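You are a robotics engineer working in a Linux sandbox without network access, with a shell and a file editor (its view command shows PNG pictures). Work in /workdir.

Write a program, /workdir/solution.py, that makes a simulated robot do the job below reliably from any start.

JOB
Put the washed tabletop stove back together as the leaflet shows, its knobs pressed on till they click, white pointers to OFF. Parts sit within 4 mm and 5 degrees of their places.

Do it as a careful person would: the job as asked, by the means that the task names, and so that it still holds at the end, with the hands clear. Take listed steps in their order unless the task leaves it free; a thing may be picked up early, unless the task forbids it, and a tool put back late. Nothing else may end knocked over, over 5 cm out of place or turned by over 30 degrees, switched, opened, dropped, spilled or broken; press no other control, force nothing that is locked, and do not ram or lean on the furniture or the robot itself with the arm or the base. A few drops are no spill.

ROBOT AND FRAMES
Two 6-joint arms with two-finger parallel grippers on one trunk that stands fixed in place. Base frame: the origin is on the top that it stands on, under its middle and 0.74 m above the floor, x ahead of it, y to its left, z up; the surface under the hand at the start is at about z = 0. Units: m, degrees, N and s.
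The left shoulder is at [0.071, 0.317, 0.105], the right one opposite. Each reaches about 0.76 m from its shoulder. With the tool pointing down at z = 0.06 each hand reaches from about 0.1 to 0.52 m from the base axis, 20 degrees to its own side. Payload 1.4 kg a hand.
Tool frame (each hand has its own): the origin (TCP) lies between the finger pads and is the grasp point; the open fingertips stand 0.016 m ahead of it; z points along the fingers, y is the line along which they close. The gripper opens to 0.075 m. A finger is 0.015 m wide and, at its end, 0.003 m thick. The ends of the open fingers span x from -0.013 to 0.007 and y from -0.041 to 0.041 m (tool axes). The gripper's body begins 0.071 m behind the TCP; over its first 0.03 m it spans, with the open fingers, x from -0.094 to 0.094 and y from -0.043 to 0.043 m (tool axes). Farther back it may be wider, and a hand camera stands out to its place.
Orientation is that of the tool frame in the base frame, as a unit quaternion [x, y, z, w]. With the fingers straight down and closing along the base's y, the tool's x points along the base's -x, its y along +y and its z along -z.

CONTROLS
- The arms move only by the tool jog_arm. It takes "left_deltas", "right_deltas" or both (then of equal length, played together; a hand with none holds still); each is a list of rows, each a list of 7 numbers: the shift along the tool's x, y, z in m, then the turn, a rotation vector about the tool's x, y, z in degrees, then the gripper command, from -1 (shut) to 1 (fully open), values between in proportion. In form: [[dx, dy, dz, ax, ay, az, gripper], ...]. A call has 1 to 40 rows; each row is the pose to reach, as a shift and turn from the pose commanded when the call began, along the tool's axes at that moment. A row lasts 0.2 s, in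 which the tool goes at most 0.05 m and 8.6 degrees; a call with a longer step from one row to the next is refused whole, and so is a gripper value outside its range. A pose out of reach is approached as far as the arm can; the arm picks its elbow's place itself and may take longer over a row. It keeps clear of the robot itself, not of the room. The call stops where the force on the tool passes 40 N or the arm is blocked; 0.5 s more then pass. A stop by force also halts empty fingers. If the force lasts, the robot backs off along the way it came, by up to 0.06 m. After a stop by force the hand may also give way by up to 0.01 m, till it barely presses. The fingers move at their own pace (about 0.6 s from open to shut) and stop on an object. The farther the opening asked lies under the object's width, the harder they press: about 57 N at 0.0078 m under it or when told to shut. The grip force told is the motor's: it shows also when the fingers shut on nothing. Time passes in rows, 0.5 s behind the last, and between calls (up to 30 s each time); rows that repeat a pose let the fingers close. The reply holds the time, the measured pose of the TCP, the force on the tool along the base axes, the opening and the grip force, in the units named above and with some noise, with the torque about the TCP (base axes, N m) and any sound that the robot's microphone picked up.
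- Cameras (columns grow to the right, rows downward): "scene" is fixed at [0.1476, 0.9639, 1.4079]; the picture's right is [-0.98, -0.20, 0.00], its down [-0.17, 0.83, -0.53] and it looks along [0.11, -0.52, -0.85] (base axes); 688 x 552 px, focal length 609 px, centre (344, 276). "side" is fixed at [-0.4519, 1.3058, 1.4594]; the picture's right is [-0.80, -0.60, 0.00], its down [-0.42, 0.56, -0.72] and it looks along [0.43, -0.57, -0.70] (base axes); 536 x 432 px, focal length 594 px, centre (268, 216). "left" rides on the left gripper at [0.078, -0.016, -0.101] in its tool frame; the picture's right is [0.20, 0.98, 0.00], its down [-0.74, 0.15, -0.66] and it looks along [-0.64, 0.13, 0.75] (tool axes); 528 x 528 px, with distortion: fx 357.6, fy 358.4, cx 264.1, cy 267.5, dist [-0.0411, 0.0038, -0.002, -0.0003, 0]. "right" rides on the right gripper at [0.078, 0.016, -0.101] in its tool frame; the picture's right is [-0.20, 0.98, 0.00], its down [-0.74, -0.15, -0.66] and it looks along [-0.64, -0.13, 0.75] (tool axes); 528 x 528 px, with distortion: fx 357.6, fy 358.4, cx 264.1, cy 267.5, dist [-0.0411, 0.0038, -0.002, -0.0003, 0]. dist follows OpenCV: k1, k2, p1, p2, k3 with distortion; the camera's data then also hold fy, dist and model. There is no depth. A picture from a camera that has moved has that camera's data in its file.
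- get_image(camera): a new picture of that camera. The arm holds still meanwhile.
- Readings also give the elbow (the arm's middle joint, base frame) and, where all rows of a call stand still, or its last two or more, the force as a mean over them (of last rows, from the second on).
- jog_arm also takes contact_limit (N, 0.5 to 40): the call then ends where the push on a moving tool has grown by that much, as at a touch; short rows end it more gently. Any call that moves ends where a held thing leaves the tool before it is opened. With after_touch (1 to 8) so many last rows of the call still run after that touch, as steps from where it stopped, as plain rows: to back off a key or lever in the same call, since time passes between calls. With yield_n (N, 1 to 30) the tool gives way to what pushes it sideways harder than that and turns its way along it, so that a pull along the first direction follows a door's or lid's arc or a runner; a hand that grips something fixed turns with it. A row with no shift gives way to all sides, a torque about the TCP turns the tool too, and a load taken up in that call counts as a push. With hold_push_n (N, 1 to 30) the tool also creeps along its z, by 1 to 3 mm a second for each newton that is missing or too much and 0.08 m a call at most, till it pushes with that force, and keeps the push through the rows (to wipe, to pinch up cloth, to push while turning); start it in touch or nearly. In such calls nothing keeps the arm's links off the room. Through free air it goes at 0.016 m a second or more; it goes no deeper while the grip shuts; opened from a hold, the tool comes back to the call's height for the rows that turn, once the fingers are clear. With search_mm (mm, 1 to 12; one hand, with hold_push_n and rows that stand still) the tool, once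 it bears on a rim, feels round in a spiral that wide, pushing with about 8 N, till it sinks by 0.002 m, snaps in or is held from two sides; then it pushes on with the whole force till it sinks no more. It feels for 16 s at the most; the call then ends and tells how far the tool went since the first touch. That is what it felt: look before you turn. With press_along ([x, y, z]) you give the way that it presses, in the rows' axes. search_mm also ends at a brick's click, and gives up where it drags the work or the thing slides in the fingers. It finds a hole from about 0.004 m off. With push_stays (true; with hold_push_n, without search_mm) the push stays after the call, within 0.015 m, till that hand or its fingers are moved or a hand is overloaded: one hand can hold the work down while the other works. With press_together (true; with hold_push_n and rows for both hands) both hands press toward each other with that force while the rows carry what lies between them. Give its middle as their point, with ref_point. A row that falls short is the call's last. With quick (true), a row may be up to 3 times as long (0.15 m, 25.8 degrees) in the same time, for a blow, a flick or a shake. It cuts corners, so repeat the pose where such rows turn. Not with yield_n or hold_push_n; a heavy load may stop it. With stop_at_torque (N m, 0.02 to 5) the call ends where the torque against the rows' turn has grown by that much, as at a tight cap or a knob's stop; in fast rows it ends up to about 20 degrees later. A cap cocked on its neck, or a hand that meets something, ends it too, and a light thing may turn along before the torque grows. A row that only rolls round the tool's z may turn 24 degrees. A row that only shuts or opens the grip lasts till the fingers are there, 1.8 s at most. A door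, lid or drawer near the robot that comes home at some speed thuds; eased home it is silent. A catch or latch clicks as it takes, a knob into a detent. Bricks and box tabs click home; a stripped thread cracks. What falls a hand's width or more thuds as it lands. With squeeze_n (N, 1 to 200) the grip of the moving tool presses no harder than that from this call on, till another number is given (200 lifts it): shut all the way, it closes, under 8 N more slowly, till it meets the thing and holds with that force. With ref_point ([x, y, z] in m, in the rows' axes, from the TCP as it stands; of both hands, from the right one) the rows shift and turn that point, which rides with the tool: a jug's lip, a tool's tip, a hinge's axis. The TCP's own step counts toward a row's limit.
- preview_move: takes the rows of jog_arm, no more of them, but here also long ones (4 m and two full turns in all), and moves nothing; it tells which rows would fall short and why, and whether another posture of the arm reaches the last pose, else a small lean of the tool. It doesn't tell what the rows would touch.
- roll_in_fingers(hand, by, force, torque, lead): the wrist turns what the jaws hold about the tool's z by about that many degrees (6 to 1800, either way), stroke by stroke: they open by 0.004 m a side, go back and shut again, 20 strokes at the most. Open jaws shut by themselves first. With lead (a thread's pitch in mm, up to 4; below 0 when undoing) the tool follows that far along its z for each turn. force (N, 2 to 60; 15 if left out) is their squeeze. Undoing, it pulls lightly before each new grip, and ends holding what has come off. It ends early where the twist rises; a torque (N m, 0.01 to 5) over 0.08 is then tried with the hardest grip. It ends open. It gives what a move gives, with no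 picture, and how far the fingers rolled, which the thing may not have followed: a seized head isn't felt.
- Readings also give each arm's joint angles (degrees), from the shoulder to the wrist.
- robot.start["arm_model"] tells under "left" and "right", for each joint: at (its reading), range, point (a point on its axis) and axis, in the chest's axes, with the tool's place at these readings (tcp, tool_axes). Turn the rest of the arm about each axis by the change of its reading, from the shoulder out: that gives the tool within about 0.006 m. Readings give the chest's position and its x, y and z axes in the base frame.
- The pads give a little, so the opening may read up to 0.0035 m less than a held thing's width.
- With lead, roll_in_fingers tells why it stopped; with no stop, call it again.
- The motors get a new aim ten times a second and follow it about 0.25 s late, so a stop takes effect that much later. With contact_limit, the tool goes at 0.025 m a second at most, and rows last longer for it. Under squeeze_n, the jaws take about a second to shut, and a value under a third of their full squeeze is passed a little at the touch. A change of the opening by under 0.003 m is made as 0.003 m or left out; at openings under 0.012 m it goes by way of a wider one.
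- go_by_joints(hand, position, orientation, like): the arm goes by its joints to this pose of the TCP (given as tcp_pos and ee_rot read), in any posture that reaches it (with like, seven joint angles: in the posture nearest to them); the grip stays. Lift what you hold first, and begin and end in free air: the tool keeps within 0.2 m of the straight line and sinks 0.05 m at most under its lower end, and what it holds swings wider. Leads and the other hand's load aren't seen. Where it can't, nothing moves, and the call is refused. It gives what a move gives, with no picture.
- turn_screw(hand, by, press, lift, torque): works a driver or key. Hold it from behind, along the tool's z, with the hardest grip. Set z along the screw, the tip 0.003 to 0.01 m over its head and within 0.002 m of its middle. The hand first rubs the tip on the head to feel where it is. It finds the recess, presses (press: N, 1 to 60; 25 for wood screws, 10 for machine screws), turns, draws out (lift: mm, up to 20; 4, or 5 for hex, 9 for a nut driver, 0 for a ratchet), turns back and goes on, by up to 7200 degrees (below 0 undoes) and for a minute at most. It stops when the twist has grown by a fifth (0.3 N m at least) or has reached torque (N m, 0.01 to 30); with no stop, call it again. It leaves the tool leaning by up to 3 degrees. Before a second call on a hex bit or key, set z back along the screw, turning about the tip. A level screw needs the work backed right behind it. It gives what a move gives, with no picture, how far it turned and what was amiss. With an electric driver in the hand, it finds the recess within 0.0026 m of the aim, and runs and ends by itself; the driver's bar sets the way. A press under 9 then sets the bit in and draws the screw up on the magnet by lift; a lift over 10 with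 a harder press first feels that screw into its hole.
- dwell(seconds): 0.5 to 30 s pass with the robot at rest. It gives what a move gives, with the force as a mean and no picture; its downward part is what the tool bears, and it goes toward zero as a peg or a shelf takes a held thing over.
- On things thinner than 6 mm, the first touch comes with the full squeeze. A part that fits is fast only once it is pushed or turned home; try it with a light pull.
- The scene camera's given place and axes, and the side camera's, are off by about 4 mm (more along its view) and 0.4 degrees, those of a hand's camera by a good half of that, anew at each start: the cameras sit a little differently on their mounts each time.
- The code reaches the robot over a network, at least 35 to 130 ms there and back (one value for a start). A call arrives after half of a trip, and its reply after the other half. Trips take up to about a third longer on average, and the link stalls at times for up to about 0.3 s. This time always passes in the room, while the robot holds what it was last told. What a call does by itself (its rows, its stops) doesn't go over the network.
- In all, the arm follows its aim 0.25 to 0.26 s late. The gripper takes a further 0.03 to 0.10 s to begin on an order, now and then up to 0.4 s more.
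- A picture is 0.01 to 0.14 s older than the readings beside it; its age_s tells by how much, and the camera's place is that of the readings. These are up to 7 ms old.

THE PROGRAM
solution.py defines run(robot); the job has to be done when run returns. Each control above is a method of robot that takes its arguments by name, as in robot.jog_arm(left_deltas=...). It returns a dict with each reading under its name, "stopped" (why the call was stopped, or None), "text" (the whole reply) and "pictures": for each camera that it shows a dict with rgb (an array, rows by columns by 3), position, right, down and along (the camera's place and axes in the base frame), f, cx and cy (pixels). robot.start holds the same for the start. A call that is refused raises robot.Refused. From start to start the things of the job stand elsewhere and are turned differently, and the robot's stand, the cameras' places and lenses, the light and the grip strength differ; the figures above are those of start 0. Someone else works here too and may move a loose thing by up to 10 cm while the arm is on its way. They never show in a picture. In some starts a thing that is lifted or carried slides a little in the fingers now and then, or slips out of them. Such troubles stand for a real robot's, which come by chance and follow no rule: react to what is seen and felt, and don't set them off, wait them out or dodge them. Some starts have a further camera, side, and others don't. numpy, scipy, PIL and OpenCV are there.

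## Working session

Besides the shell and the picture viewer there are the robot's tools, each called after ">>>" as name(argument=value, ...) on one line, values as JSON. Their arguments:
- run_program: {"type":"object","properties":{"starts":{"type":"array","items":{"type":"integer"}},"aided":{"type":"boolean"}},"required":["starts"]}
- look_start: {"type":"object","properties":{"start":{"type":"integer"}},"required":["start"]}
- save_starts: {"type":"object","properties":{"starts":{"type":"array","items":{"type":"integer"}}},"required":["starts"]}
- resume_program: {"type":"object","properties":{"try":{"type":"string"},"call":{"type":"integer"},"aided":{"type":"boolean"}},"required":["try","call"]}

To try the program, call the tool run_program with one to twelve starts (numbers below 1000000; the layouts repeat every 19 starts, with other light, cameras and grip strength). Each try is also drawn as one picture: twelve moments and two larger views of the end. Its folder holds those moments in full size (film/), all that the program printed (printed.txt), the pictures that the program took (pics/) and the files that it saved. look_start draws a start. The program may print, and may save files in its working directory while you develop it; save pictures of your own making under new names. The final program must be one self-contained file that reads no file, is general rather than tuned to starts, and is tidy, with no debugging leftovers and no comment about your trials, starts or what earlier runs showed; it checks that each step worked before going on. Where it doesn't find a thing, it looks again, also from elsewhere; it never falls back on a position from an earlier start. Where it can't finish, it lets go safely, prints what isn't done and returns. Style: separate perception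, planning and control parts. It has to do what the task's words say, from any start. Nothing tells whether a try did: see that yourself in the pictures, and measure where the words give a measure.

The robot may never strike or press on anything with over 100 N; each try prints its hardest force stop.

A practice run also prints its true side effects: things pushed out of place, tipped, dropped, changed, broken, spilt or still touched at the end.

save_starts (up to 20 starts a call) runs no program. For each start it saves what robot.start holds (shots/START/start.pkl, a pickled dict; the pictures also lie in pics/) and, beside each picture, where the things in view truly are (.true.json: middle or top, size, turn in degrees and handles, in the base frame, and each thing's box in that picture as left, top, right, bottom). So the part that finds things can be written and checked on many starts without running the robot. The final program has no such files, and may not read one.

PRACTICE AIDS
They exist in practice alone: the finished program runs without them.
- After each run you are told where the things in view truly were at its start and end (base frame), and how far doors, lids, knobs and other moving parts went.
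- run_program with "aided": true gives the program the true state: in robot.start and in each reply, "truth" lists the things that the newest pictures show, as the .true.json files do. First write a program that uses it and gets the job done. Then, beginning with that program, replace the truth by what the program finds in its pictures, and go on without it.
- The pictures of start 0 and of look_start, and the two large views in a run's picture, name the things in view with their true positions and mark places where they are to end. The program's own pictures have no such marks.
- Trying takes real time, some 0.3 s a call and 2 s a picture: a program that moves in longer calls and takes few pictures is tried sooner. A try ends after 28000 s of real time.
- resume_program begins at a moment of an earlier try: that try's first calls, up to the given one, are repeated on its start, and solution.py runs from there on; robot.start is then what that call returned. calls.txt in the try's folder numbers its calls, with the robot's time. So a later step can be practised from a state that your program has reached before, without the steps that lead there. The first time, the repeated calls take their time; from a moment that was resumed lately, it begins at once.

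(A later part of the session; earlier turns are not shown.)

>>> run_program(starts=[63,60,70,71,74,65,68,67], aided=true)

```text
start 63: the program ran to its end; ended at 559 s after 287 calls; force stops 0; side effects: none; picture: runs/019_start63/film.png
truly, at the start (base frame, m): green tabletop stove middle [0.271, 0.092, 0.04], turned -88.0 degrees; drip bowl middle [0.529, -0.262, 0.016], turned -90.0 degrees; large flame ring middle [0.418, 0.483, 0.019], turned -89.0 degrees; large flame cover middle [0.27, -0.492, 0.017], turned -15.0 degrees; pot support middle [0.244, 0.642, 0.033], turned 159.0 degrees; drip bowl middle [0.478, -0.416, 0.017], turned 56.0 degrees; small flame ring middle [0.532, 0.5, 0.015], turned 129.0 degrees; small flame cover middle [0.269, -0.334, 0.017], turned 51.0 degrees; pot support middle [0.293, 0.447, 0.033], turned -89.0 degrees; drip bowl middle [0.143, -0.436, 0.017], turned 168.0 degrees; medium flame ring middle [0.419, 0.406, 0.019], turned -89.0 degrees; medium flame cover middle [0.258, -0.247, 0.017], turned -20.0 degrees; pot support middle [0.418, 0.643, 0.033], turned -5.0 degrees; wind guard middle [0.331, -0.188, 0.048], turned 1.0 degrees; red stove knob middle [0.125, 0.416, 0.013], turned 11.0 degrees; red stove knob middle [0.081, 0.473, 0.013], turned 104.0 degrees
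truly, at the end (base frame, m): green tabletop stove middle [0.271, 0.092, 0.04], turned -88.0 degrees; drip bowl middle [0.529, -0.262, 0.016], turned -90.0 degrees; large flame ring middle [0.418, 0.483, 0.019], turned -89.0 degrees; large flame cover middle [0.27, -0.492, 0.017], turned -15.0 degrees; pot support middle [0.244, 0.642, 0.033], turned 159.0 degrees; drip bowl middle [0.478, -0.416, 0.017], turned 56.0 degrees; small flame ring middle [0.532, 0.5, 0.015], turned 129.0 degrees; small flame cover middle [0.269, -0.334, 0.017], turned 51.0 degrees; pot support middle [0.293, 0.447, 0.033], turned -89.0 degrees; drip bowl middle [0.143, -0.436, 0.017], turned 168.0 degrees; medium flame ring middle [0.419, 0.406, 0.019], turned -89.0 degrees; medium flame cover middle [0.258, -0.247, 0.017], turned -20.0 degrees; pot support middle [0.418, 0.643, 0.033], turned -5.0 degrees; wind guard middle [0.359, 0.094, 0.093], turned 92.0 degrees; red stove knob middle [0.125, 0.416, 0.013], turned 11.0 degrees; red stove knob middle [0.081, 0.473, 0.013], turned 104.0 degrees
116 Setback: the guard's first end missed its clip
287 Not put on: drip bowl, drip bowl, drip bowl, large flame ring, small flame ring, medium flame ring, large flame cover, small flame cover, medium flame cover, pot support, pot support, pot support, knob, knob, knob.
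287 cpu 56 clock 559.1

start 60: the program ran to its end; ended at 372 s after 192 calls; force stops 0; side effects: none; picture: runs/019_start60/film.png
truly, at the start (base frame, m): green tabletop stove middle [0.33, -0.195, 0.04], turned -86.0 degrees; drip bowl middle [0.569, -0.682, 0.017], turned 169.0 degrees; large flame ring middle [0.558, 0.059, 0.016], turned 12.0 degrees; large flame cover middle [0.358, -0.773, 0.017], turned 152.0 degrees; pot support middle [0.369, 0.323, 0.033], turned -178.0 degrees; drip bowl middle [0.481, -0.815, 0.015], turned -169.0 degrees; small flame ring middle [0.45, 0.157, 0.019], turned -179.0 degrees; small flame cover middle [0.362, -0.651, 0.017], turned -83.0 degrees; pot support middle [0.34, 0.14, 0.033], turned -90.0 degrees; drip bowl middle [0.214, -0.763, 0.017], turned -64.0 degrees; medium flame ring middle [0.465, 0.098, 0.019], turned -90.0 degrees; medium flame cover middle [0.256, -0.545, 0.017], turned -91.0 degrees; pot support middle [0.515, 0.279, 0.033], turned 86.0 degrees; wind guard middle [0.393, -0.484, 0.048], turned -1.0 degrees; red stove knob middle [0.221, 0.25, 0.023], turned -19.0 degrees; red stove knob middle [0.142, 0.166, 0.013], turned -14.0 degrees
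truly, at the end (base frame, m): green tabletop stove middle [0.33, -0.195, 0.04], turned -86.0 degrees; drip bowl middle [0.569, -0.682, 0.017], turned 169.0 degrees; large flame ring middle [0.558, 0.059, 0.016], turned 12.0 degrees; large flame cover middle [0.358, -0.773, 0.017], turned 152.0 degrees; pot support middle [0.369, 0.323, 0.033], turned -178.0 degrees; drip bowl middle [0.481, -0.815, 0.015], turned -169.0 degrees; small flame ring middle [0.45, 0.157, 0.019], turned -179.0 degrees; small flame cover middle [0.362, -0.651, 0.017], turned -83.0 degrees; pot support middle [0.34, 0.14, 0.033], turned -90.0 degrees; drip bowl middle [0.214, -0.763, 0.017], turned -64.0 degrees; medium flame ring middle [0.465, 0.098, 0.019], turned -90.0 degrees; medium flame cover middle [0.256, -0.545, 0.017], turned -91.0 degrees; pot support middle [0.515, 0.279, 0.033], turned 86.0 degrees; wind guard middle [0.417, -0.188, 0.093], turned 94.0 degrees; red stove knob middle [0.221, 0.25, 0.023], turned -19.0 degrees; red stove knob middle [0.142, 0.166, 0.013], turned -14.0 degrees
117 Setback: the guard's first end missed its clip
192 Not put on: drip bowl, drip bowl, drip bowl, large flame ring, small flame ring, medium flame ring, large flame cover, small flame cover, medium flame cover, pot support, pot support, pot support, knob, knob, knob.
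192 cpu 38 clock 372.4

start 70: the program ran to its end; ended at 771 s after 350 calls; force stops 0; side effects: none; picture: runs/019_start70/film.png
truly, at the start (base frame, m): green tabletop stove middle [0.336, 0.139, 0.04], turned -91.0 degrees; drip bowl middle [0.499, -0.23, 0.017], turned -164.0 degrees; large flame ring middle [0.467, 0.536, 0.019], turned -91.0 degrees; large flame cover middle [0.338, -0.224, 0.017], turned -91.0 degrees; pot support middle [0.346, 0.694, 0.033], turned -97.0 degrees; drip bowl middle [0.523, -0.43, 0.017], turned -80.0 degrees; small flame ring middle [0.581, 0.563, 0.016], turned -115.0 degrees; small flame cover middle [0.194, -0.369, 0.017], turned -86.0 degrees; pot support middle [0.358, 0.516, 0.033], turned 98.0 degrees; drip bowl middle [0.311, -0.428, 0.017], turned -131.0 degrees; medium flame ring middle [0.523, 0.411, 0.016], turned 73.0 degrees; medium flame cover middle [0.317, -0.302, 0.017], turned -147.0 degrees; pot support middle [0.493, 0.661, 0.033], turned -91.0 degrees; wind guard middle [0.384, -0.14, 0.048], turned -1.0 degrees; red stove knob middle [0.144, 0.474, 0.013], turned -110.0 degrees; red stove knob middle [0.16, 0.583, 0.013], turned 89.0 degrees
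truly, at the end (base frame, m): green tabletop stove middle [0.336, 0.139, 0.04], turned -91.0 degrees; drip bowl middle [0.499, -0.233, 0.017], turned -161.0 degrees; large flame ring middle [0.467, 0.536, 0.019], turned -91.0 degrees; large flame cover middle [0.338, -0.224, 0.017], turned -91.0 degrees; pot support middle [0.346, 0.694, 0.033], turned -97.0 degrees; drip bowl middle [0.523, -0.43, 0.017], turned -80.0 degrees; small flame ring middle [0.581, 0.563, 0.016], turned -115.0 degrees; small flame cover middle [0.194, -0.369, 0.017], turned -86.0 degrees; pot support middle [0.358, 0.516, 0.033], turned 98.0 degrees; drip bowl middle [0.311, -0.428, 0.017], turned -131.0 degrees; medium flame ring middle [0.523, 0.411, 0.016], turned 73.0 degrees; medium flame cover middle [0.317, -0.302, 0.017], turned -147.0 degrees; pot support middle [0.493, 0.661, 0.033], turned -91.0 degrees; wind guard middle [0.468, 0.104, 0.024], turned 90.0 degrees; red stove knob middle [0.144, 0.474, 0.013], turned -110.0 degrees; red stove knob middle [0.16, 0.583, 0.013], turned 89.0 degrees
89 Setback: the right arm was held up: stopped in row 9 (right hand): the held thing left the tool; the commanded pose is now the measured one
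128 Setback: the wind guard can't be made out in the hand
136 Setback: the wind guard can't be made out in the hand
144 Setback: the wind guard can't be made out in the hand
152 Setback: the wind guard can't be made out in the hand
160 Setback: the wind guard can't be made out in the hand
168 Setback: the wind guard can't be made out in the hand
176 Setback: the wind guard can't be made out in the hand
184 Setback: the wind guard can't be made out in the hand
185 Setback: the wind guard doesn't go home
220 Setback: the wind guard isn't where it was
240 Setback: the wind guard isn't where it was
252 Setback: the wind guard isn't where it was
274 Setback: the wind guard isn't where it was
303 Setback: the fingers missed the wind guard
313 Setback: no wind guard is within reach
322 Setback: no wind guard is within reach
331 Setback: no wind guard is within reach
340 Setback: no wind guard is within reach
349 Setback: no wind guard is within reach
349 Setback: no wind guard could be put on
350 Not put on: drip bowl, drip bowl, drip bowl, large flame ring, small flame ring, medium flame ring, large flame cover, small flame cover, medium flame cover, pot support, pot support, pot support, wind guard, knob, knob, knob.
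350 cpu 102 clock 771.4

start 71: the program ran to its end; ended at 373 s after 169 calls; force stops 0; side effects: none; picture: runs/019_start71/film.png
truly, at the start (base frame, m): green tabletop stove middle [0.263, -0.001, 0.04], turned -89.0 degrees; drip bowl middle [0.414, -0.386, 0.017], turned -89.0 degrees; large flame ring middle [0.415, 0.375, 0.019], turned -90.0 degrees; large flame cover middle [0.299, -0.373, 0.017], turned -89.0 degrees; pot support middle [0.29, 0.5, 0.033], turned -90.0 degrees; drip bowl middle [0.361, -0.601, 0.017], turned 70.0 degrees; small flame ring middle [0.508, 0.262, 0.019], turned 117.0 degrees; small flame cover middle [0.24, -0.424, 0.017], turned -89.0 degrees; pot support middle [0.29, 0.34, 0.033], turned -90.0 degrees; drip bowl middle [0.196, -0.557, 0.017], turned 174.0 degrees; medium flame ring middle [0.388, 0.45, 0.019], turned 96.0 degrees; pot support middle [0.51, 0.528, 0.032], turned -156.0 degrees; wind guard middle [0.343, -0.288, 0.048], turned 1.0 degrees; red stove knob middle [0.129, 0.351, 0.019], turned -165.0 degrees; red stove knob middle [0.086, 0.477, 0.013], turned -167.0 degrees; red stove knob middle [0.198, 0.3, 0.023], turned 86.0 degrees
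truly, at the end (base frame, m): green tabletop stove middle [0.263, -0.001, 0.04], turned -89.0 degrees; drip bowl middle [0.414, -0.386, 0.017], turned -89.0 degrees; large flame ring middle [0.415, 0.375, 0.019], turned -90.0 degrees; large flame cover middle [0.299, -0.373, 0.017], turned -89.0 degrees; pot support middle [0.29, 0.5, 0.033], turned -90.0 degrees; drip bowl middle [0.361, -0.601, 0.017], turned 70.0 degrees; small flame ring middle [0.508, 0.262, 0.019], turned 117.0 degrees; small flame cover middle [0.24, -0.424, 0.017], turned -89.0 degrees; pot support middle [0.29, 0.34, 0.033], turned -90.0 degrees; drip bowl middle [0.196, -0.557, 0.017], turned 174.0 degrees; medium flame ring middle [0.388, 0.45, 0.019], turned 96.0 degrees; medium flame cover middle [0.208, -0.354, 0.017], turned -89.0 degrees; pot support middle [0.51, 0.528, 0.032], turned -156.0 degrees; wind guard middle [0.35, 0.002, 0.093], turned 91.0 degrees; red stove knob middle [0.129, 0.351, 0.019], turned -165.0 degrees; red stove knob middle [0.086, 0.477, 0.013], turned -167.0 degrees
169 Not put on: drip bowl, drip bowl, drip bowl, large flame ring, small flame ring, medium flame ring, large flame cover, small flame cover, medium flame cover, pot support, pot support, pot support, knob, knob, knob.
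169 cpu 53 clock 372.6

start 74: the program ran to its end; ended at 566 s after 260 calls; force stops 0; side effects: none; picture: runs/019_start74/film.png
truly, at the start (base frame, m): green tabletop stove middle [0.263, 0.051, 0.04], turned -87.0 degrees; drip bowl middle [0.427, -0.365, 0.017], turned 45.0 degrees; large flame ring middle [0.499, 0.459, 0.019], turned -50.0 degrees; large flame cover middle [0.333, -0.516, 0.017], turned 48.0 degrees; pot support middle [0.292, 0.558, 0.033], turned -86.0 degrees; drip bowl middle [0.497, -0.529, 0.017], turned 107.0 degrees; small flame ring middle [0.516, 0.341, 0.019], turned 100.0 degrees; small flame cover middle [0.239, -0.381, 0.017], turned -89.0 degrees; pot support middle [0.303, 0.399, 0.033], turned -86.0 degrees; drip bowl middle [0.184, -0.499, 0.017], turned -33.0 degrees; medium flame ring middle [0.405, 0.451, 0.019], turned -4.0 degrees; medium flame cover middle [0.207, -0.312, 0.017], turned -89.0 degrees; pot support middle [0.507, 0.612, 0.031], turned -174.0 degrees; wind guard middle [0.341, -0.245, 0.048], turned 1.0 degrees; red stove knob middle [0.159, 0.602, 0.023], turned -6.0 degrees; red stove knob middle [0.104, 0.486, 0.013], turned -89.0 degrees
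truly, at the end (base frame, m): green tabletop stove middle [0.263, 0.051, 0.04], turned -87.0 degrees; drip bowl middle [0.427, -0.365, 0.017], turned 45.0 degrees; large flame ring middle [0.499, 0.459, 0.019], turned -50.0 degrees; large flame cover middle [0.333, -0.516, 0.017], turned 48.0 degrees; pot support middle [0.292, 0.558, 0.033], turned -86.0 degrees; drip bowl middle [0.497, -0.529, 0.017], turned 107.0 degrees; small flame ring middle [0.516, 0.341, 0.019], turned 100.0 degrees; small flame cover middle [0.239, -0.381, 0.017], turned -89.0 degrees; pot support middle [0.303, 0.399, 0.033], turned -86.0 degrees; drip bowl middle [0.184, -0.499, 0.017], turned -33.0 degrees; medium flame ring middle [0.405, 0.451, 0.019], turned -4.0 degrees; medium flame cover middle [0.207, -0.312, 0.017], turned -89.0 degrees; pot support middle [0.507, 0.612, 0.031], turned -174.0 degrees; wind guard middle [0.35, 0.054, 0.093], turned 93.0 degrees; red stove knob middle [0.159, 0.602, 0.023], turned -6.0 degrees; red stove knob middle [0.104, 0.486, 0.013], turned -89.0 degrees
155 Setback: the wind guard doesn't rest as it should
260 Not put on: drip bowl, drip bowl, drip bowl, large flame ring, small flame ring, medium flame ring, large flame cover, small flame cover, medium flame cover, pot support, pot support, pot support, knob, knob, knob.
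260 cpu 63 clock 566.4

start 65: the program ran to its end; ended at 864 s after 381 calls; force stops 0; side effects: none; picture: runs/019_start65/film.png
truly, at the start (base frame, m): green tabletop stove middle [0.316, 0.103, 0.04], turned -88.0 degrees; drip bowl middle [0.465, -0.37, 0.017], turned -90.0 degrees; large flame ring middle [0.465, 0.475, 0.019], turned -90.0 degrees; large flame cover middle [0.354, -0.255, 0.017], turned 9.0 degrees; pot support middle [0.333, 0.67, 0.033], turned 91.0 degrees; drip bowl middle [0.496, -0.518, 0.017], turned -174.0 degrees; small flame ring middle [0.554, 0.366, 0.019], turned -6.0 degrees; small flame cover middle [0.265, -0.333, 0.017], turned -135.0 degrees; pot support middle [0.34, 0.44, 0.033], turned -90.0 degrees; drip bowl middle [0.222, -0.459, 0.017], turned 20.0 degrees; medium flame ring middle [0.575, 0.475, 0.017], turned -110.0 degrees; medium flame cover middle [0.259, -0.264, 0.017], turned -89.0 degrees; pot support middle [0.54, 0.644, 0.032], turned -60.0 degrees; wind guard middle [0.393, -0.199, 0.048], turned 1.0 degrees; red stove knob middle [0.181, 0.578, 0.019], turned -36.0 degrees; red stove knob middle [0.137, 0.515, 0.013], turned -124.0 degrees
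truly, at the end (base frame, m): green tabletop stove middle [0.316, 0.104, 0.04], turned -88.0 degrees; drip bowl middle [0.465, -0.37, 0.017], turned -90.0 degrees; large flame ring middle [0.465, 0.475, 0.019], turned -90.0 degrees; large flame cover middle [0.354, -0.255, 0.017], turned 9.0 degrees; pot support middle [0.333, 0.67, 0.033], turned 91.0 degrees; drip bowl middle [0.496, -0.518, 0.017], turned -174.0 degrees; small flame ring middle [0.554, 0.366, 0.019], turned -6.0 degrees; small flame cover middle [0.265, -0.333, 0.017], turned -135.0 degrees; pot support middle [0.34, 0.44, 0.033], turned -90.0 degrees; drip bowl middle [0.222, -0.459, 0.017], turned 20.0 degrees; medium flame ring middle [0.575, 0.475, 0.017], turned -110.0 degrees; medium flame cover middle [0.259, -0.264, 0.017], turned -89.0 degrees; pot support middle [0.54, 0.644, 0.032], turned -60.0 degrees; wind guard middle [0.456, 0.079, 0.025], turned 93.0 degrees; red stove knob middle [0.181, 0.578, 0.019], turned -36.0 degrees; red stove knob middle [0.137, 0.515, 0.013], turned -124.0 degrees
97 Setback: the wind guard can't be made out in the hand
105 Setback: the wind guard can't be made out in the hand
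113 Setback: the wind guard can't be made out in the hand
121 Setback: the wind guard can't be made out in the hand
129 Setback: the wind guard can't be made out in the hand
137 Setback: the wind guard can't be made out in the hand
145 Setback: the wind guard can't be made out in the hand
solution.py:768: RuntimeWarning: invalid value encountered in divide
  return np.array([u + column, v + top + 3.5 - (cut / cut[-1]).clip(0, 1).sum()])
153 Setback: the wind guard can't be made out in the hand
154 Setback: the wind guard doesn't go home
188 Setback: the wind guard isn't where it was
200 Setback: no wind guard is within reach
228 Setback: the wind guard isn't where it was
248 Setback: the wind guard isn't where it was
268 Setback: the wind guard isn't where it was
288 Setback: the wind guard isn't where it was
300 Setback: no wind guard is within reach
328 Setback: the wind guard isn't where it was
340 Setback: no wind guard is within reach
368 Setback: the wind guard isn't where it was
380 Setback: no wind guard is within reach
380 Setback: no wind guard could be put on
381 Not put on: drip bowl, drip bowl, drip bowl, large flame ring, small flame ring, medium flame ring, large flame cover, small flame cover, medium flame cover, pot support, pot support, pot support, wind guard, knob, knob, knob.
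381 cpu 193 clock 864.4

start 68: the program ran to its end; ended at 338 s after 156 calls; force stops 0; side effects: none; picture: runs/019_start68/film.png
truly, at the start (base frame, m): green tabletop stove middle [0.323, 0.098, 0.04], turned -88.0 degrees; drip bowl middle [0.551, -0.293, 0.017], turned 137.0 degrees; large flame ring middle [0.465, 0.475, 0.019], turned -90.0 degrees; large flame cover middle [0.382, -0.296, 0.017], turned -86.0 degrees; pot support middle [0.34, 0.6, 0.033], turned -90.0 degrees; drip bowl middle [0.523, -0.484, 0.017], turned -114.0 degrees; small flame ring middle [0.553, 0.419, 0.019], turned -87.0 degrees; small flame cover middle [0.358, -0.381, 0.017], turned -2.0 degrees; pot support middle [0.34, 0.44, 0.033], turned -90.0 degrees; drip bowl middle [0.292, -0.506, 0.016], turned -106.0 degrees; medium flame ring middle [0.465, 0.398, 0.019], turned -90.0 degrees; medium flame cover middle [0.257, -0.33, 0.017], turned 72.0 degrees; pot support middle [0.49, 0.6, 0.033], turned -90.0 degrees; wind guard middle [0.38, -0.179, 0.048], turned 2.0 degrees; red stove knob middle [0.208, 0.632, 0.023], turned -35.0 degrees; red stove knob middle [0.204, 0.512, 0.023], turned 58.0 degrees
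truly, at the end (base frame, m): green tabletop stove middle [0.323, 0.098, 0.04], turned -88.0 degrees; drip bowl middle [0.551, -0.293, 0.017], turned 137.0 degrees; large flame ring middle [0.465, 0.475, 0.019], turned -90.0 degrees; large flame cover middle [0.382, -0.296, 0.017], turned -86.0 degrees; pot support middle [0.34, 0.6, 0.033], turned -90.0 degrees; drip bowl middle [0.523, -0.484, 0.017], turned -114.0 degrees; small flame ring middle [0.553, 0.419, 0.019], turned -87.0 degrees; small flame cover middle [0.358, -0.381, 0.017], turned -2.0 degrees; pot support middle [0.34, 0.44, 0.033], turned -90.0 degrees; drip bowl middle [0.292, -0.506, 0.016], turned -106.0 degrees; medium flame ring middle [0.465, 0.398, 0.019], turned -90.0 degrees; medium flame cover middle [0.257, -0.33, 0.017], turned 72.0 degrees; pot support middle [0.49, 0.6, 0.033], turned -90.0 degrees; wind guard middle [0.41, 0.101, 0.093], turned 92.0 degrees; red stove knob middle [0.208, 0.632, 0.023], turned -35.0 degrees; red stove knob middle [0.204, 0.512, 0.023], turned 58.0 degrees
156 Not put on: drip bowl, drip bowl, drip bowl, large flame ring, small flame ring, medium flame ring, large flame cover, small flame cover, medium flame cover, pot support, pot support, pot support, knob, knob, knob.
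156 cpu 36 clock 338.1

start 67: the program ran to its end; ended at 549 s after 311 calls; force stops 0; side effects: none; picture: runs/019_start67/film.png
truly, at the start (base frame, m): green tabletop stove middle [0.313, 0.097, 0.04], turned -89.0 degrees; drip bowl middle [0.523, -0.266, 0.017], turned -1.0 degrees; large flame ring middle [0.499, 0.516, 0.019], turned 17.0 degrees; large flame cover middle [0.352, -0.278, 0.017], turned -90.0 degrees; pot support middle [0.34, 0.6, 0.033], turned -90.0 degrees; drip bowl middle [0.533, -0.445, 0.017], turned 58.0 degrees; small flame ring middle [0.58, 0.499, 0.015], turned -130.0 degrees; small flame cover middle [0.292, -0.328, 0.017], turned -90.0 degrees; pot support middle [0.34, 0.44, 0.033], turned -90.0 degrees; drip bowl middle [0.351, -0.473, 0.017], turned -139.0 degrees; medium flame ring middle [0.464, 0.389, 0.019], turned -116.0 degrees; medium flame cover middle [0.262, -0.258, 0.017], turned -90.0 degrees; pot support middle [0.512, 0.664, 0.033], turned 177.0 degrees; wind guard middle [0.396, -0.194, 0.048], turned 0.0 degrees; red stove knob middle [0.167, 0.51, 0.013], turned 64.0 degrees; red stove knob middle [0.136, 0.454, 0.013], turned -68.0 degrees
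truly, at the end (base frame, m): green tabletop stove middle [0.313, 0.097, 0.04], turned -89.0 degrees; drip bowl middle [0.523, -0.266, 0.017], turned -1.0 degrees; large flame ring middle [0.499, 0.516, 0.019], turned 17.0 degrees; large flame cover middle [0.352, -0.278, 0.017], turned -90.0 degrees; pot support middle [0.34, 0.6, 0.033], turned -90.0 degrees; drip bowl middle [0.533, -0.445, 0.017], turned 58.0 degrees; small flame ring middle [0.58, 0.499, 0.015], turned -130.0 degrees; small flame cover middle [0.292, -0.328, 0.017], turned -90.0 degrees; pot support middle [0.34, 0.44, 0.033], turned -90.0 degrees; drip bowl middle [0.351, -0.473, 0.017], turned -139.0 degrees; medium flame ring middle [0.464, 0.389, 0.019], turned -116.0 degrees; medium flame cover middle [0.262, -0.258, 0.017], turned -90.0 degrees; pot support middle [0.512, 0.664, 0.033], turned 177.0 degrees; wind guard middle [0.399, 0.1, 0.093], turned 91.0 degrees; red stove knob middle [0.167, 0.51, 0.013], turned 64.0 degrees; red stove knob middle [0.239, 0.6, 0.023], turned -85.0 degrees
112 Setback: the guard's first end missed its clip
143 Setback: the guard's first end missed its clip
174 Setback: the guard's first end missed its clip
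205 Setback: the guard's first end missed its clip
236 Setback: the guard's first end missed its clip
311 Not put on: drip bowl, drip bowl, drip bowl, large flame ring, small flame ring, medium flame ring, large flame cover, small flame cover, medium flame cover, pot support, pot support, pot support, knob, knob, knob.
311 cpu 48 clock 548.7
```

```bash
cd /workdir; for s in 63 60 70 71 74 65 68 67; do echo "== $s"; grep -v "can't get a look\|within reach\|Not put\|made out\|lacking\|reach \|inspect" runs/019_start$s/dev.txt | cut -c1-150 | head -24; done
```

```text
== 63
 79    guard 0.54 [ 0.7  4.6 -0.2  0.   0.  -0.4]
 81    under 0.67 [-1.9 -0.  -0.1  0.  -0.  -0.3]
 81  > wind guard 0 right final cost 4.5 lean 30
 86    width 0.0068
 93    both 0.66 [ 0.5 -0.8  0.2 -0.4  0.2  0.2] [   0.5  195.7   57.5   -1.6 -204.3   59. ]
116    both 0.76 [ 0.7  0.8  0.5  0.7 -0.5 -0. ] [  -0.5  203.    23.8   -0.6 -196.7   38.4]
116 Setback: the guard's first end missed its clip
124    both 0.72 [-1.8  0.8 -0.4 -0.3 -0.1  0.3] [  -3.9  203.3   44.4   -2.  -196.7   50.6]
147    both 0.57 [ 2.3 -1.  -0.7 -0.  -0.5 -0.8] [   2.9  199.3   18.2   -2.9 -200.2   38.4]
168    both 0.71 [-1.2 -0.8  0.2 -1.9  0.2  0.5] [  -0.4  201.3   -0.5    1.1 -198.6    8.6]
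181    guard 0.73 [-2.7  0.8 -1.9  0.1  2.5  0.1]
190    guard 0.77 [-4.4  1.3 -1.8  0.   3.8  0.1]
199    guard 0.61 [-6.5  1.5  1.1  0.5  3.6  0.5]
208    guard 0.74 [ 2.7 -0.4 -2.5 -0.3 -0.4 -0.3]
211    under 0.83 [-0.  -0.1 -0.4  0.  -0.  -0.2]
211  > wind guard 0 left final cost 4.3 lean 30
222    width 0.0068
229    both 0.62 [ 1.1 -1.   2.1 -0.3 -1.5  0.2] [  -0.7 -200.5   50.8   -0.   199.5   49.1]
252    both 0.75 [-0.3  1.   0.2  0.6  0.3 -0.1] [   0.7 -200.7   12.7    1.4  198.5   38.2]
273    both 0.67 [-5.2 -1.4 -3.6 -0.6  4.8 -0.5] [  -4.9 -201.2   -2.1   -4.   198.8   -4.3]
286    guard 0.68 [-2.5 -1.  -1.5  0.   4.  -0. ]
287 cpu 56 clock 559.1
== 60
 79    guard 0.57 [ 0.2 -1.4  0.9  0.1 -0.   0.7]
 81    under 0.73 [ 0.2  0.3 -0.2  0.   0.  -0.3]
 81  > wind guard 0 right final cost 5.0 lean 24
 86    width 0.0074
 94    both 0.51 [-1.1  1.7 -3.   0.1  1.   0.5] [  -6.   200.7   50.5   -5.3 -199.3   51.6]
117    both 0.67 [-0.4  0.3 -0.3  2.4 -1.2 -0.5] [   1.4  202.    23.9   -2.  -197.9   27.6]
117 Setback: the guard's first end missed its clip
125    both 0.66 [-1.   1.5  0.2  0.1  0.2 -0.2] [   0.4  201.    55.1   -0.9 -199.    56.7]
148    both 0.7 [ 1.  -0.5 -0.3  0.6 -0.2  0. ] [   0.8  199.6   15.8    0.8 -200.    33.6]
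169    both 0.6 [-0.7  1.9 -0.5  0.1  0.1  0.3] [   0.5  199.7   -1.5   -0.4 -200.3   -0.2]
182    guard 0.64 [-2.3  0.3 -1.1  0.2  2.   0.1]
191    guard 0.63 [-1.6  1.5 -1.2  0.2  1.8  0.1]
192 cpu 38 clock 372.4
== 70
 79    guard 0.5 [ 2.2 -0.8  0.4  0.  -0.   1.4]
 81    under 0.64 [-2.   0.  -0.2  0.  -0.  -1. ]
 81  > wind guard 0 right final cost 8.4 lean 30
 88    width 0.007
 89   STOP 89 stopped in row 9 (right hand): the held thing left the tool; the commanded pose is now the measured one
 89 Setback: the right arm was held up: stopped in row 9 (right hand): the held thing left the tool; the commanded pose is now the measured one
101    guard 0.48 [-0.  12.8  0.6 -0.   0.   1.2]
109    guard 0.55 [ 1.2  1.   1.   0.2 -0.  -0.1]
111    under 0.67 [-2.3 -0.  -0.4 -0.   0.  -0.7]
111  > wind guard 0 right final cost 9.4 lean 30
120    width 0.007
128    both 0.31 [ 2.8 18.1 -7.5 -6.3 -0.6 -1.7] [   2.9  225.4   56.1   -3.9 -173.9   78.6]
136    both 0.26 [-2.7 -1.8 -0.9  1.1  0.1  1.7] [ -10.7  191.    67.2   -0.7 -208.7   56.2]
144    both 0.3 [-4.   2.4  3.4  1.4  1.9  1.2] [  -5.9  196.2   76.    -0.2 -203.4   60.9]
152    both 0.29 [ -6.1  19.3 -14.9  -4.8   2.2   0.6] [  -4.6  231.4   42.5    3.9 -168.3   54. ]
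160    both 0.31 [ -2.2 -25.2  -8.6  -7.4   2.2  -2.1] [  10.   185.9   41.6   -1.4 -212.9   70.5]
168    both 0.32 [ -3.1 -47.3  -3.7  -6.3   2.5  -1.8] [   7.9  165.3   49.9   -1.  -234.1   70.1]
176    both 0.33 [ -4.1  19.  -20.5  -5.2   2.3  -0.3] [   2.3  232.4   40.2    2.  -167.4   53.1]
184    both 0.37 [ -4.4  19.6 -12.1  -6.3   2.   -0.6] [   2.1  232.5   44.1    0.6 -166.9   64.7]
185 Setback: the wind guard doesn't go home
187   STOP 187 stopped in row 3 (right hand): the force on the tool changed by as much as was asked; the commanded pose now lies on the row's line, as
200    guard 0.23 [  9.9 -17.7 -39.5  -3.7  -0.1  -4.4]
220    guard 0.15 [-11.6 116.8  -0.   -0.   -0.   -0.8]
220 Setback: the wind guard isn't where it was
== 71
 79    guard 0.72 [-0.6 37.3 -0.9 -0.  -0.  -0.6]
 81    under 0.75 [-1.4  0.1 -0.1  0.  -0.  -0.1]
 81  > wind guard 0 right final cost 2.3 lean 24
 86    width 0.0067
 93    both 0.81 [-0.3 -0.4  1.7  0.1  1.2  0. ] [  -2.3  194.8   56.    -2.1 -205.2   57.2]
116    both 0.66 [ 0.5  0.2  1.1  0.2 -0.9  0.1] [  -1.   200.6   16.7    0.1 -198.9   37.3]
137    both 0.53 [-1.6  0.4 -3.4  0.2  1.3  0.1] [  -1.2  201.    -1.9    0.3 -199.    -3.5]
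150    guard 0.72 [-4.3  0.4 -1.5 -0.2  3.4 -0.1]
159    guard 0.77 [ 0.6  0.5 -1.   0.  -0.7 -0. ]
168    guard 0.74 [-0.   0.7 -0.1  0.1 -0.8  0.1]
169 cpu 53 clock 372.6
== 74
 75    guard 0.51 [-3.4  1.1  0.3 -0.   0.   0.3]
 77    under 0.71 [-0.6  0.1 -0.   0.  -0.   0.2]
 77  > wind guard 0 right final cost 2.2 lean 24
 82    width 0.0068
 89    both 0.67 [-1.3 -3.4  1.7  0.2  1.5 -0.2] [   2.9  196.2   61.6    0.7 -203.8   55. ]
112    both 0.59 [ 1.1 -1.1 -0.7 -0.7 -0.6 -0.1] [   0.3  199.2   13.9   -1.8 -199.8   41.7]
133    both 0.62 [-0.6  1.4 -0.9  0.2 -0.4  0.3] [  -0.2  201.5   -0.4    1.3 -198.5   -0.9]
146    guard 0.58 [-0.4 -3.4  4.4 -1.7 -0.4 -0.9]
155    guard 0.57 [-5.6  1.2 -0.8  0.1  5.7  0.2]
155 Setback: the wind guard doesn't rest as it should
164    guard 0.57 [ 0.2 -4.   5.9 -2.1 -2.8 -1.3]
166    under 0.65 [ 1.3  0.3 -0.3  0.  -0.   0.6]
166  > wind guard 0 left final cost 1.7 lean 18
177    width 0.0076
184    both 0.66 [ 2.1  2.8 -3.2  3.5 -1.4  0.6] [   4.4 -197.8   35.3    1.6  201.5   58. ]
207    both 0.72 [ 1.3  0.9 -1.1 -1.1 -1.1 -0.1] [   0.5 -198.8   17.3   -1.1  200.9   32.9]
228    both 0.54 [-0.7 -1.5 -3.  -0.4  0.1 -0.6] [  -0.1 -201.3   -1.2    1.5  198.7   -4.1]
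241    guard 0.73 [ 0.3 -0.8 -1.8 -0.4  1.2 -0.1]
250    guard 0.65 [-1.6 -2.5  3.2 -1.3  0.1 -0.7]
259    guard 0.7 [-4.2 -0.7 -1.4 -0.   4.5  0. ]
260 cpu 63 clock 566.4
== 65
 79    guard 0.59 [ -1.2 -19.2  -0.5  -0.1   0.    0.7]
 81    under 0.65 [-0.7  0.  -0.1  0.  -0.  -0.2]
 81  > wind guard 0 right final cost 6.7 lean 30
 90    width 0.0073
 97    both 0.3 [  3.5 -26.1   3.8   6.7  -3.8  -2. ] [   6.9  170.   100.3   -6.6 -225.9   44.8]
105    both 0.33 [-5.2 27.8  3.3 -1.1  1.7  0.2] [  -1.   232.8   63.9    0.7 -167.2   59.2]
113    both 0.34 [ -2.3 -16.7  -0.1  -1.9   0.8  -1.4] [   6.7  190.5   59.7   -0.4 -209.5   57.9]
121    both 0.32 [-1.2 17.2 -3.3 -5.4  2.6 -2. ] [  10.2  224.7   46.8   -1.4 -174.6   68.4]
129    both 0.4 [ -5.  -18.3   1.7  -2.1   2.4  -0.3] [   0.   188.6   63.     0.7 -211.4   62.6]
137    both 0.4 [ -4.3 -17.   -1.7  -1.6   1.4  -0.5] [   0.5  190.8   62.6    1.1 -209.1   57.9]
145    both 0.36 [ -3.5 -19.9  -1.5  -2.3   1.4  -0.8] [   2.5  188.7   57.7    0.2 -211.3   57.4]
153    both 0.38 [ -4.1 -16.9   0.8  -0.3   0.8  -0.4] [   0.1  190.    65.9    1.2 -209.8   54.4]
154 Setback: the wind guard doesn't go home
155   STOP 155 stopped in row 2 (right hand): the force on the tool changed by as much as was asked; the commanded pose now lies on the row's line, as
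168    guard 0.27 [-27.7  -4.3 -35.9   3.   -0.4  -0.2]
188    guard 0.2 [-11.2  11.    0.   -0.    0.   -0.1]
188 Setback: the wind guard isn't where it was
208    guard 0.14 [  -3.7 -114.8    0.     0.1   -0.    -0.6]
228    guard 0.26 [-4.4  0.6 -0.2 -0.  -0.  -0. ]
228 Setback: the wind guard isn't where it was
248    guard 0.21 [ 3.8  6.4 -0.1 -0.  -0.   1.3]
248 Setback: the wind guard isn't where it was
268    guard 0.17 [ -4.  -23.4  -0.   -0.    0.    1.5]
268 Setback: the wind guard isn't where it was
== 68
 73    guard 0.72 [-0.3 -4.7  0.9 -0.1 -0.   0.7]
 75    under 0.8 [-0.8  0.1 -0.2 -0.  -0.  -0.3]
 75  > wind guard 0 right final cost 6.8 lean 30
 82    width 0.007
 89    both 0.82 [-0.5 -4.5 -6.9 -4.7 -0.4 -0.1] [  -1.2  193.2   33.9   -3.9 -205.5   65.6]
112    both 0.8 [ 1.3 -5.3 -3.9 -4.  -0.1 -0.4] [  -0.2  193.7   -1.    -3.  -203.2   48.5]
133    both 0.75 [-1.5 -0.1 -2.2 -1.1  0.6  0. ] [  -0.   200.3   -2.5   -0.7 -199.6    2.9]
146    guard 0.62 [-2.3  0.3 -1.  -0.   2.8  0.1]
155    guard 0.6 [-2.5  0.4 -0.7 -0.1  2.8 -0. ]
156 cpu 36 clock 338.1
== 67
 75    guard 0.63 [-0.5 -5.1  0.1  0.2 -0.   0.2]
 77    under 0.67 [-1.2 -0.1 -0.1 -0.  -0.  -0.1]
 77  > wind guard 0 right final cost 6.2 lean 30
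 82    width 0.007
 89    both 0.65 [ 0.7 -0.5  0.7 -0.6 -2.  -0.6] [   0.1  197.8   60.2   -4.6 -202.2   59. ]
112    both 0.67 [-0.4  0.8  1.7  1.5  0.5  0.5] [  -4.5  202.1   26.9   -0.7 -197.7   36.3]
112 Setback: the guard's first end missed its clip
120    both 0.71 [-1.3  1.  -2.3 -0.6  1.5  0.2] [  -0.8  201.3   37.1    0.5 -198.6   46.9]
143    both 0.66 [ 1.6  1.1  1.9  1.2 -1.1  0.4] [  -2.5  202.3   25.8    0.6 -197.5   38.4]
143 Setback: the guard's first end missed its clip
151    both 0.71 [-1.5 -1.1 -1.8 -1.2  0.9 -0.4] [  -0.1  199.2   38.7   -2.7 -200.6   49.8]
174    both 0.7 [ 1.4 -1.3  2.5  0.2 -1.5 -0.3] [   0.3  200.    23.    -0.5 -199.6   40.3]
174 Setback: the guard's first end missed its clip
182    both 0.74 [-1.5  1.  -2.8 -0.6  1.4  0.5] [  -2.   202.7   38.7   -0.6 -197.2   46.7]
205    both 0.73 [ 1.2 -1.3  2.5  0.5 -1.  -0.3] [   0.2  201.5   26.3   -1.4 -198.2   40.4]
205 Setback: the guard's first end missed its clip
213    both 0.7 [-1.   1.1 -2.7 -0.4  1.1  0.1] [  -1.2  202.9   38.1   -1.3 -197.    47.6]
236    both 0.72 [ 1.7 -0.5  0.7  1.1 -0.2 -0.2] [  -0.4  201.4   23.9   -1.1 -198.5   35.5]
236 Setback: the guard's first end missed its clip
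244    both 0.71 [-1.3  1.2 -0.2 -0.4  0.3  0.1] [  -3.1  202.8   38.8   -1.4 -197.1   48.3]
267    both 0.69 [ 0.8 -0.4  1.1  0.5 -0.6  0.3] [  -1.7  200.6   21.9   -0.3 -199.    39.7]
288    both 0.66 [-1.2 -2.  -3.5 -2.3  0.6 -0. ] [   1.4  200.6   -2.4   -0.3 -199.3    5.4]
301    guard 0.63 [-1.6  1.1 -1.   0.1  1.   0. ]
310    guard 0.72 [-0.   1.1 -0.5 -0.1 -0.7 -0.2]
```

```bash
cd /workdir; ls; wc -l src/*; cat build.sh final.sh only_guard.py tail4.py
```

```text
__pycache__
build.sh
cal1.pkl
cal1.py
cal2.py
cal3.py
cal4.pkl
cal4.py
cal5.pkl
cal5.py
cal_004_start0.pkl
cal_004_start11.pkl
calls.py
det.py
det2.py
dev.py
dims.py
e1.py
ed.py
exp.py
extra_knobs.pkl
final.sh
g1.py
g2.py
g3.py
g4.py
g5.pkl
g5.py
g6.pkl
g6.py
kin.py
lib.py
lint.py
m0.py
m1.py
m2.pkl
m2.py
m3.py
meas.py
mont.py
o1.txt
o2.txt
only_guard.py
pics
plan.py
runs
shots
solution.py
src
src_016
src_018
start0
t.py
tail1.py
tail2.py
tail3.py
tail4.py
v
vis.py
   182 src/a_base.py
   259 src/b_models.py
   401 src/c_vision.py
   415 src/d_parts.py
   166 src/e_motion.py
   230 src/f_grasps.py
   169 src/g_control.py
   336 src/h_task.py
   395 src/i_job.py
  2553 total
#!/bin/bash
# build.sh [tail files]: solution.py from src, with optional dev tails
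cd /workdir; cat src/[a-z]_*.py "$@" > solution.py; python3 -m py_compile solution.py && wc -l solution.py
#!/bin/bash
cd /workdir; cat src/[a-z]_*.py | grep -v '^ *print("   ' | grep -v '^ *print(" >"' > solution.py; python3 -m py_compile solution.py && wc -l solution.py && python3 lint.py
_STEPS=[[GUARD]]
def run(robot):
    robot=_Log(robot); t0=_tm.process_time(); job=Assembly(robot); w=job.shop; np.set_printoptions(precision=1,suppress=True,linewidth=150)
    out=open('dev.txt','w'); real=print
    def pr(*a):
        real('%3d'%robot.n,*a,file=out,flush=True)
        if not str(a[0]).startswith(' '): real(robot.n,*a)
    globals()['print']=pr
    _instrument(robot,job)
    try:
        with going_on():
            job.prepare(); print(' lacking',[k.name for k in w.lacking(KINDS)],len(w.things))
            job.build(_STEPS); print(' inspect'); job.inspect(); job.build(_STEPS)
        job.finish()
    except Exception: print(_tb.format_exc(limit=-3))
    print('cpu',round(_tm.process_time()-t0),'clock',robot.clock)
_STEPS=STEPS
```

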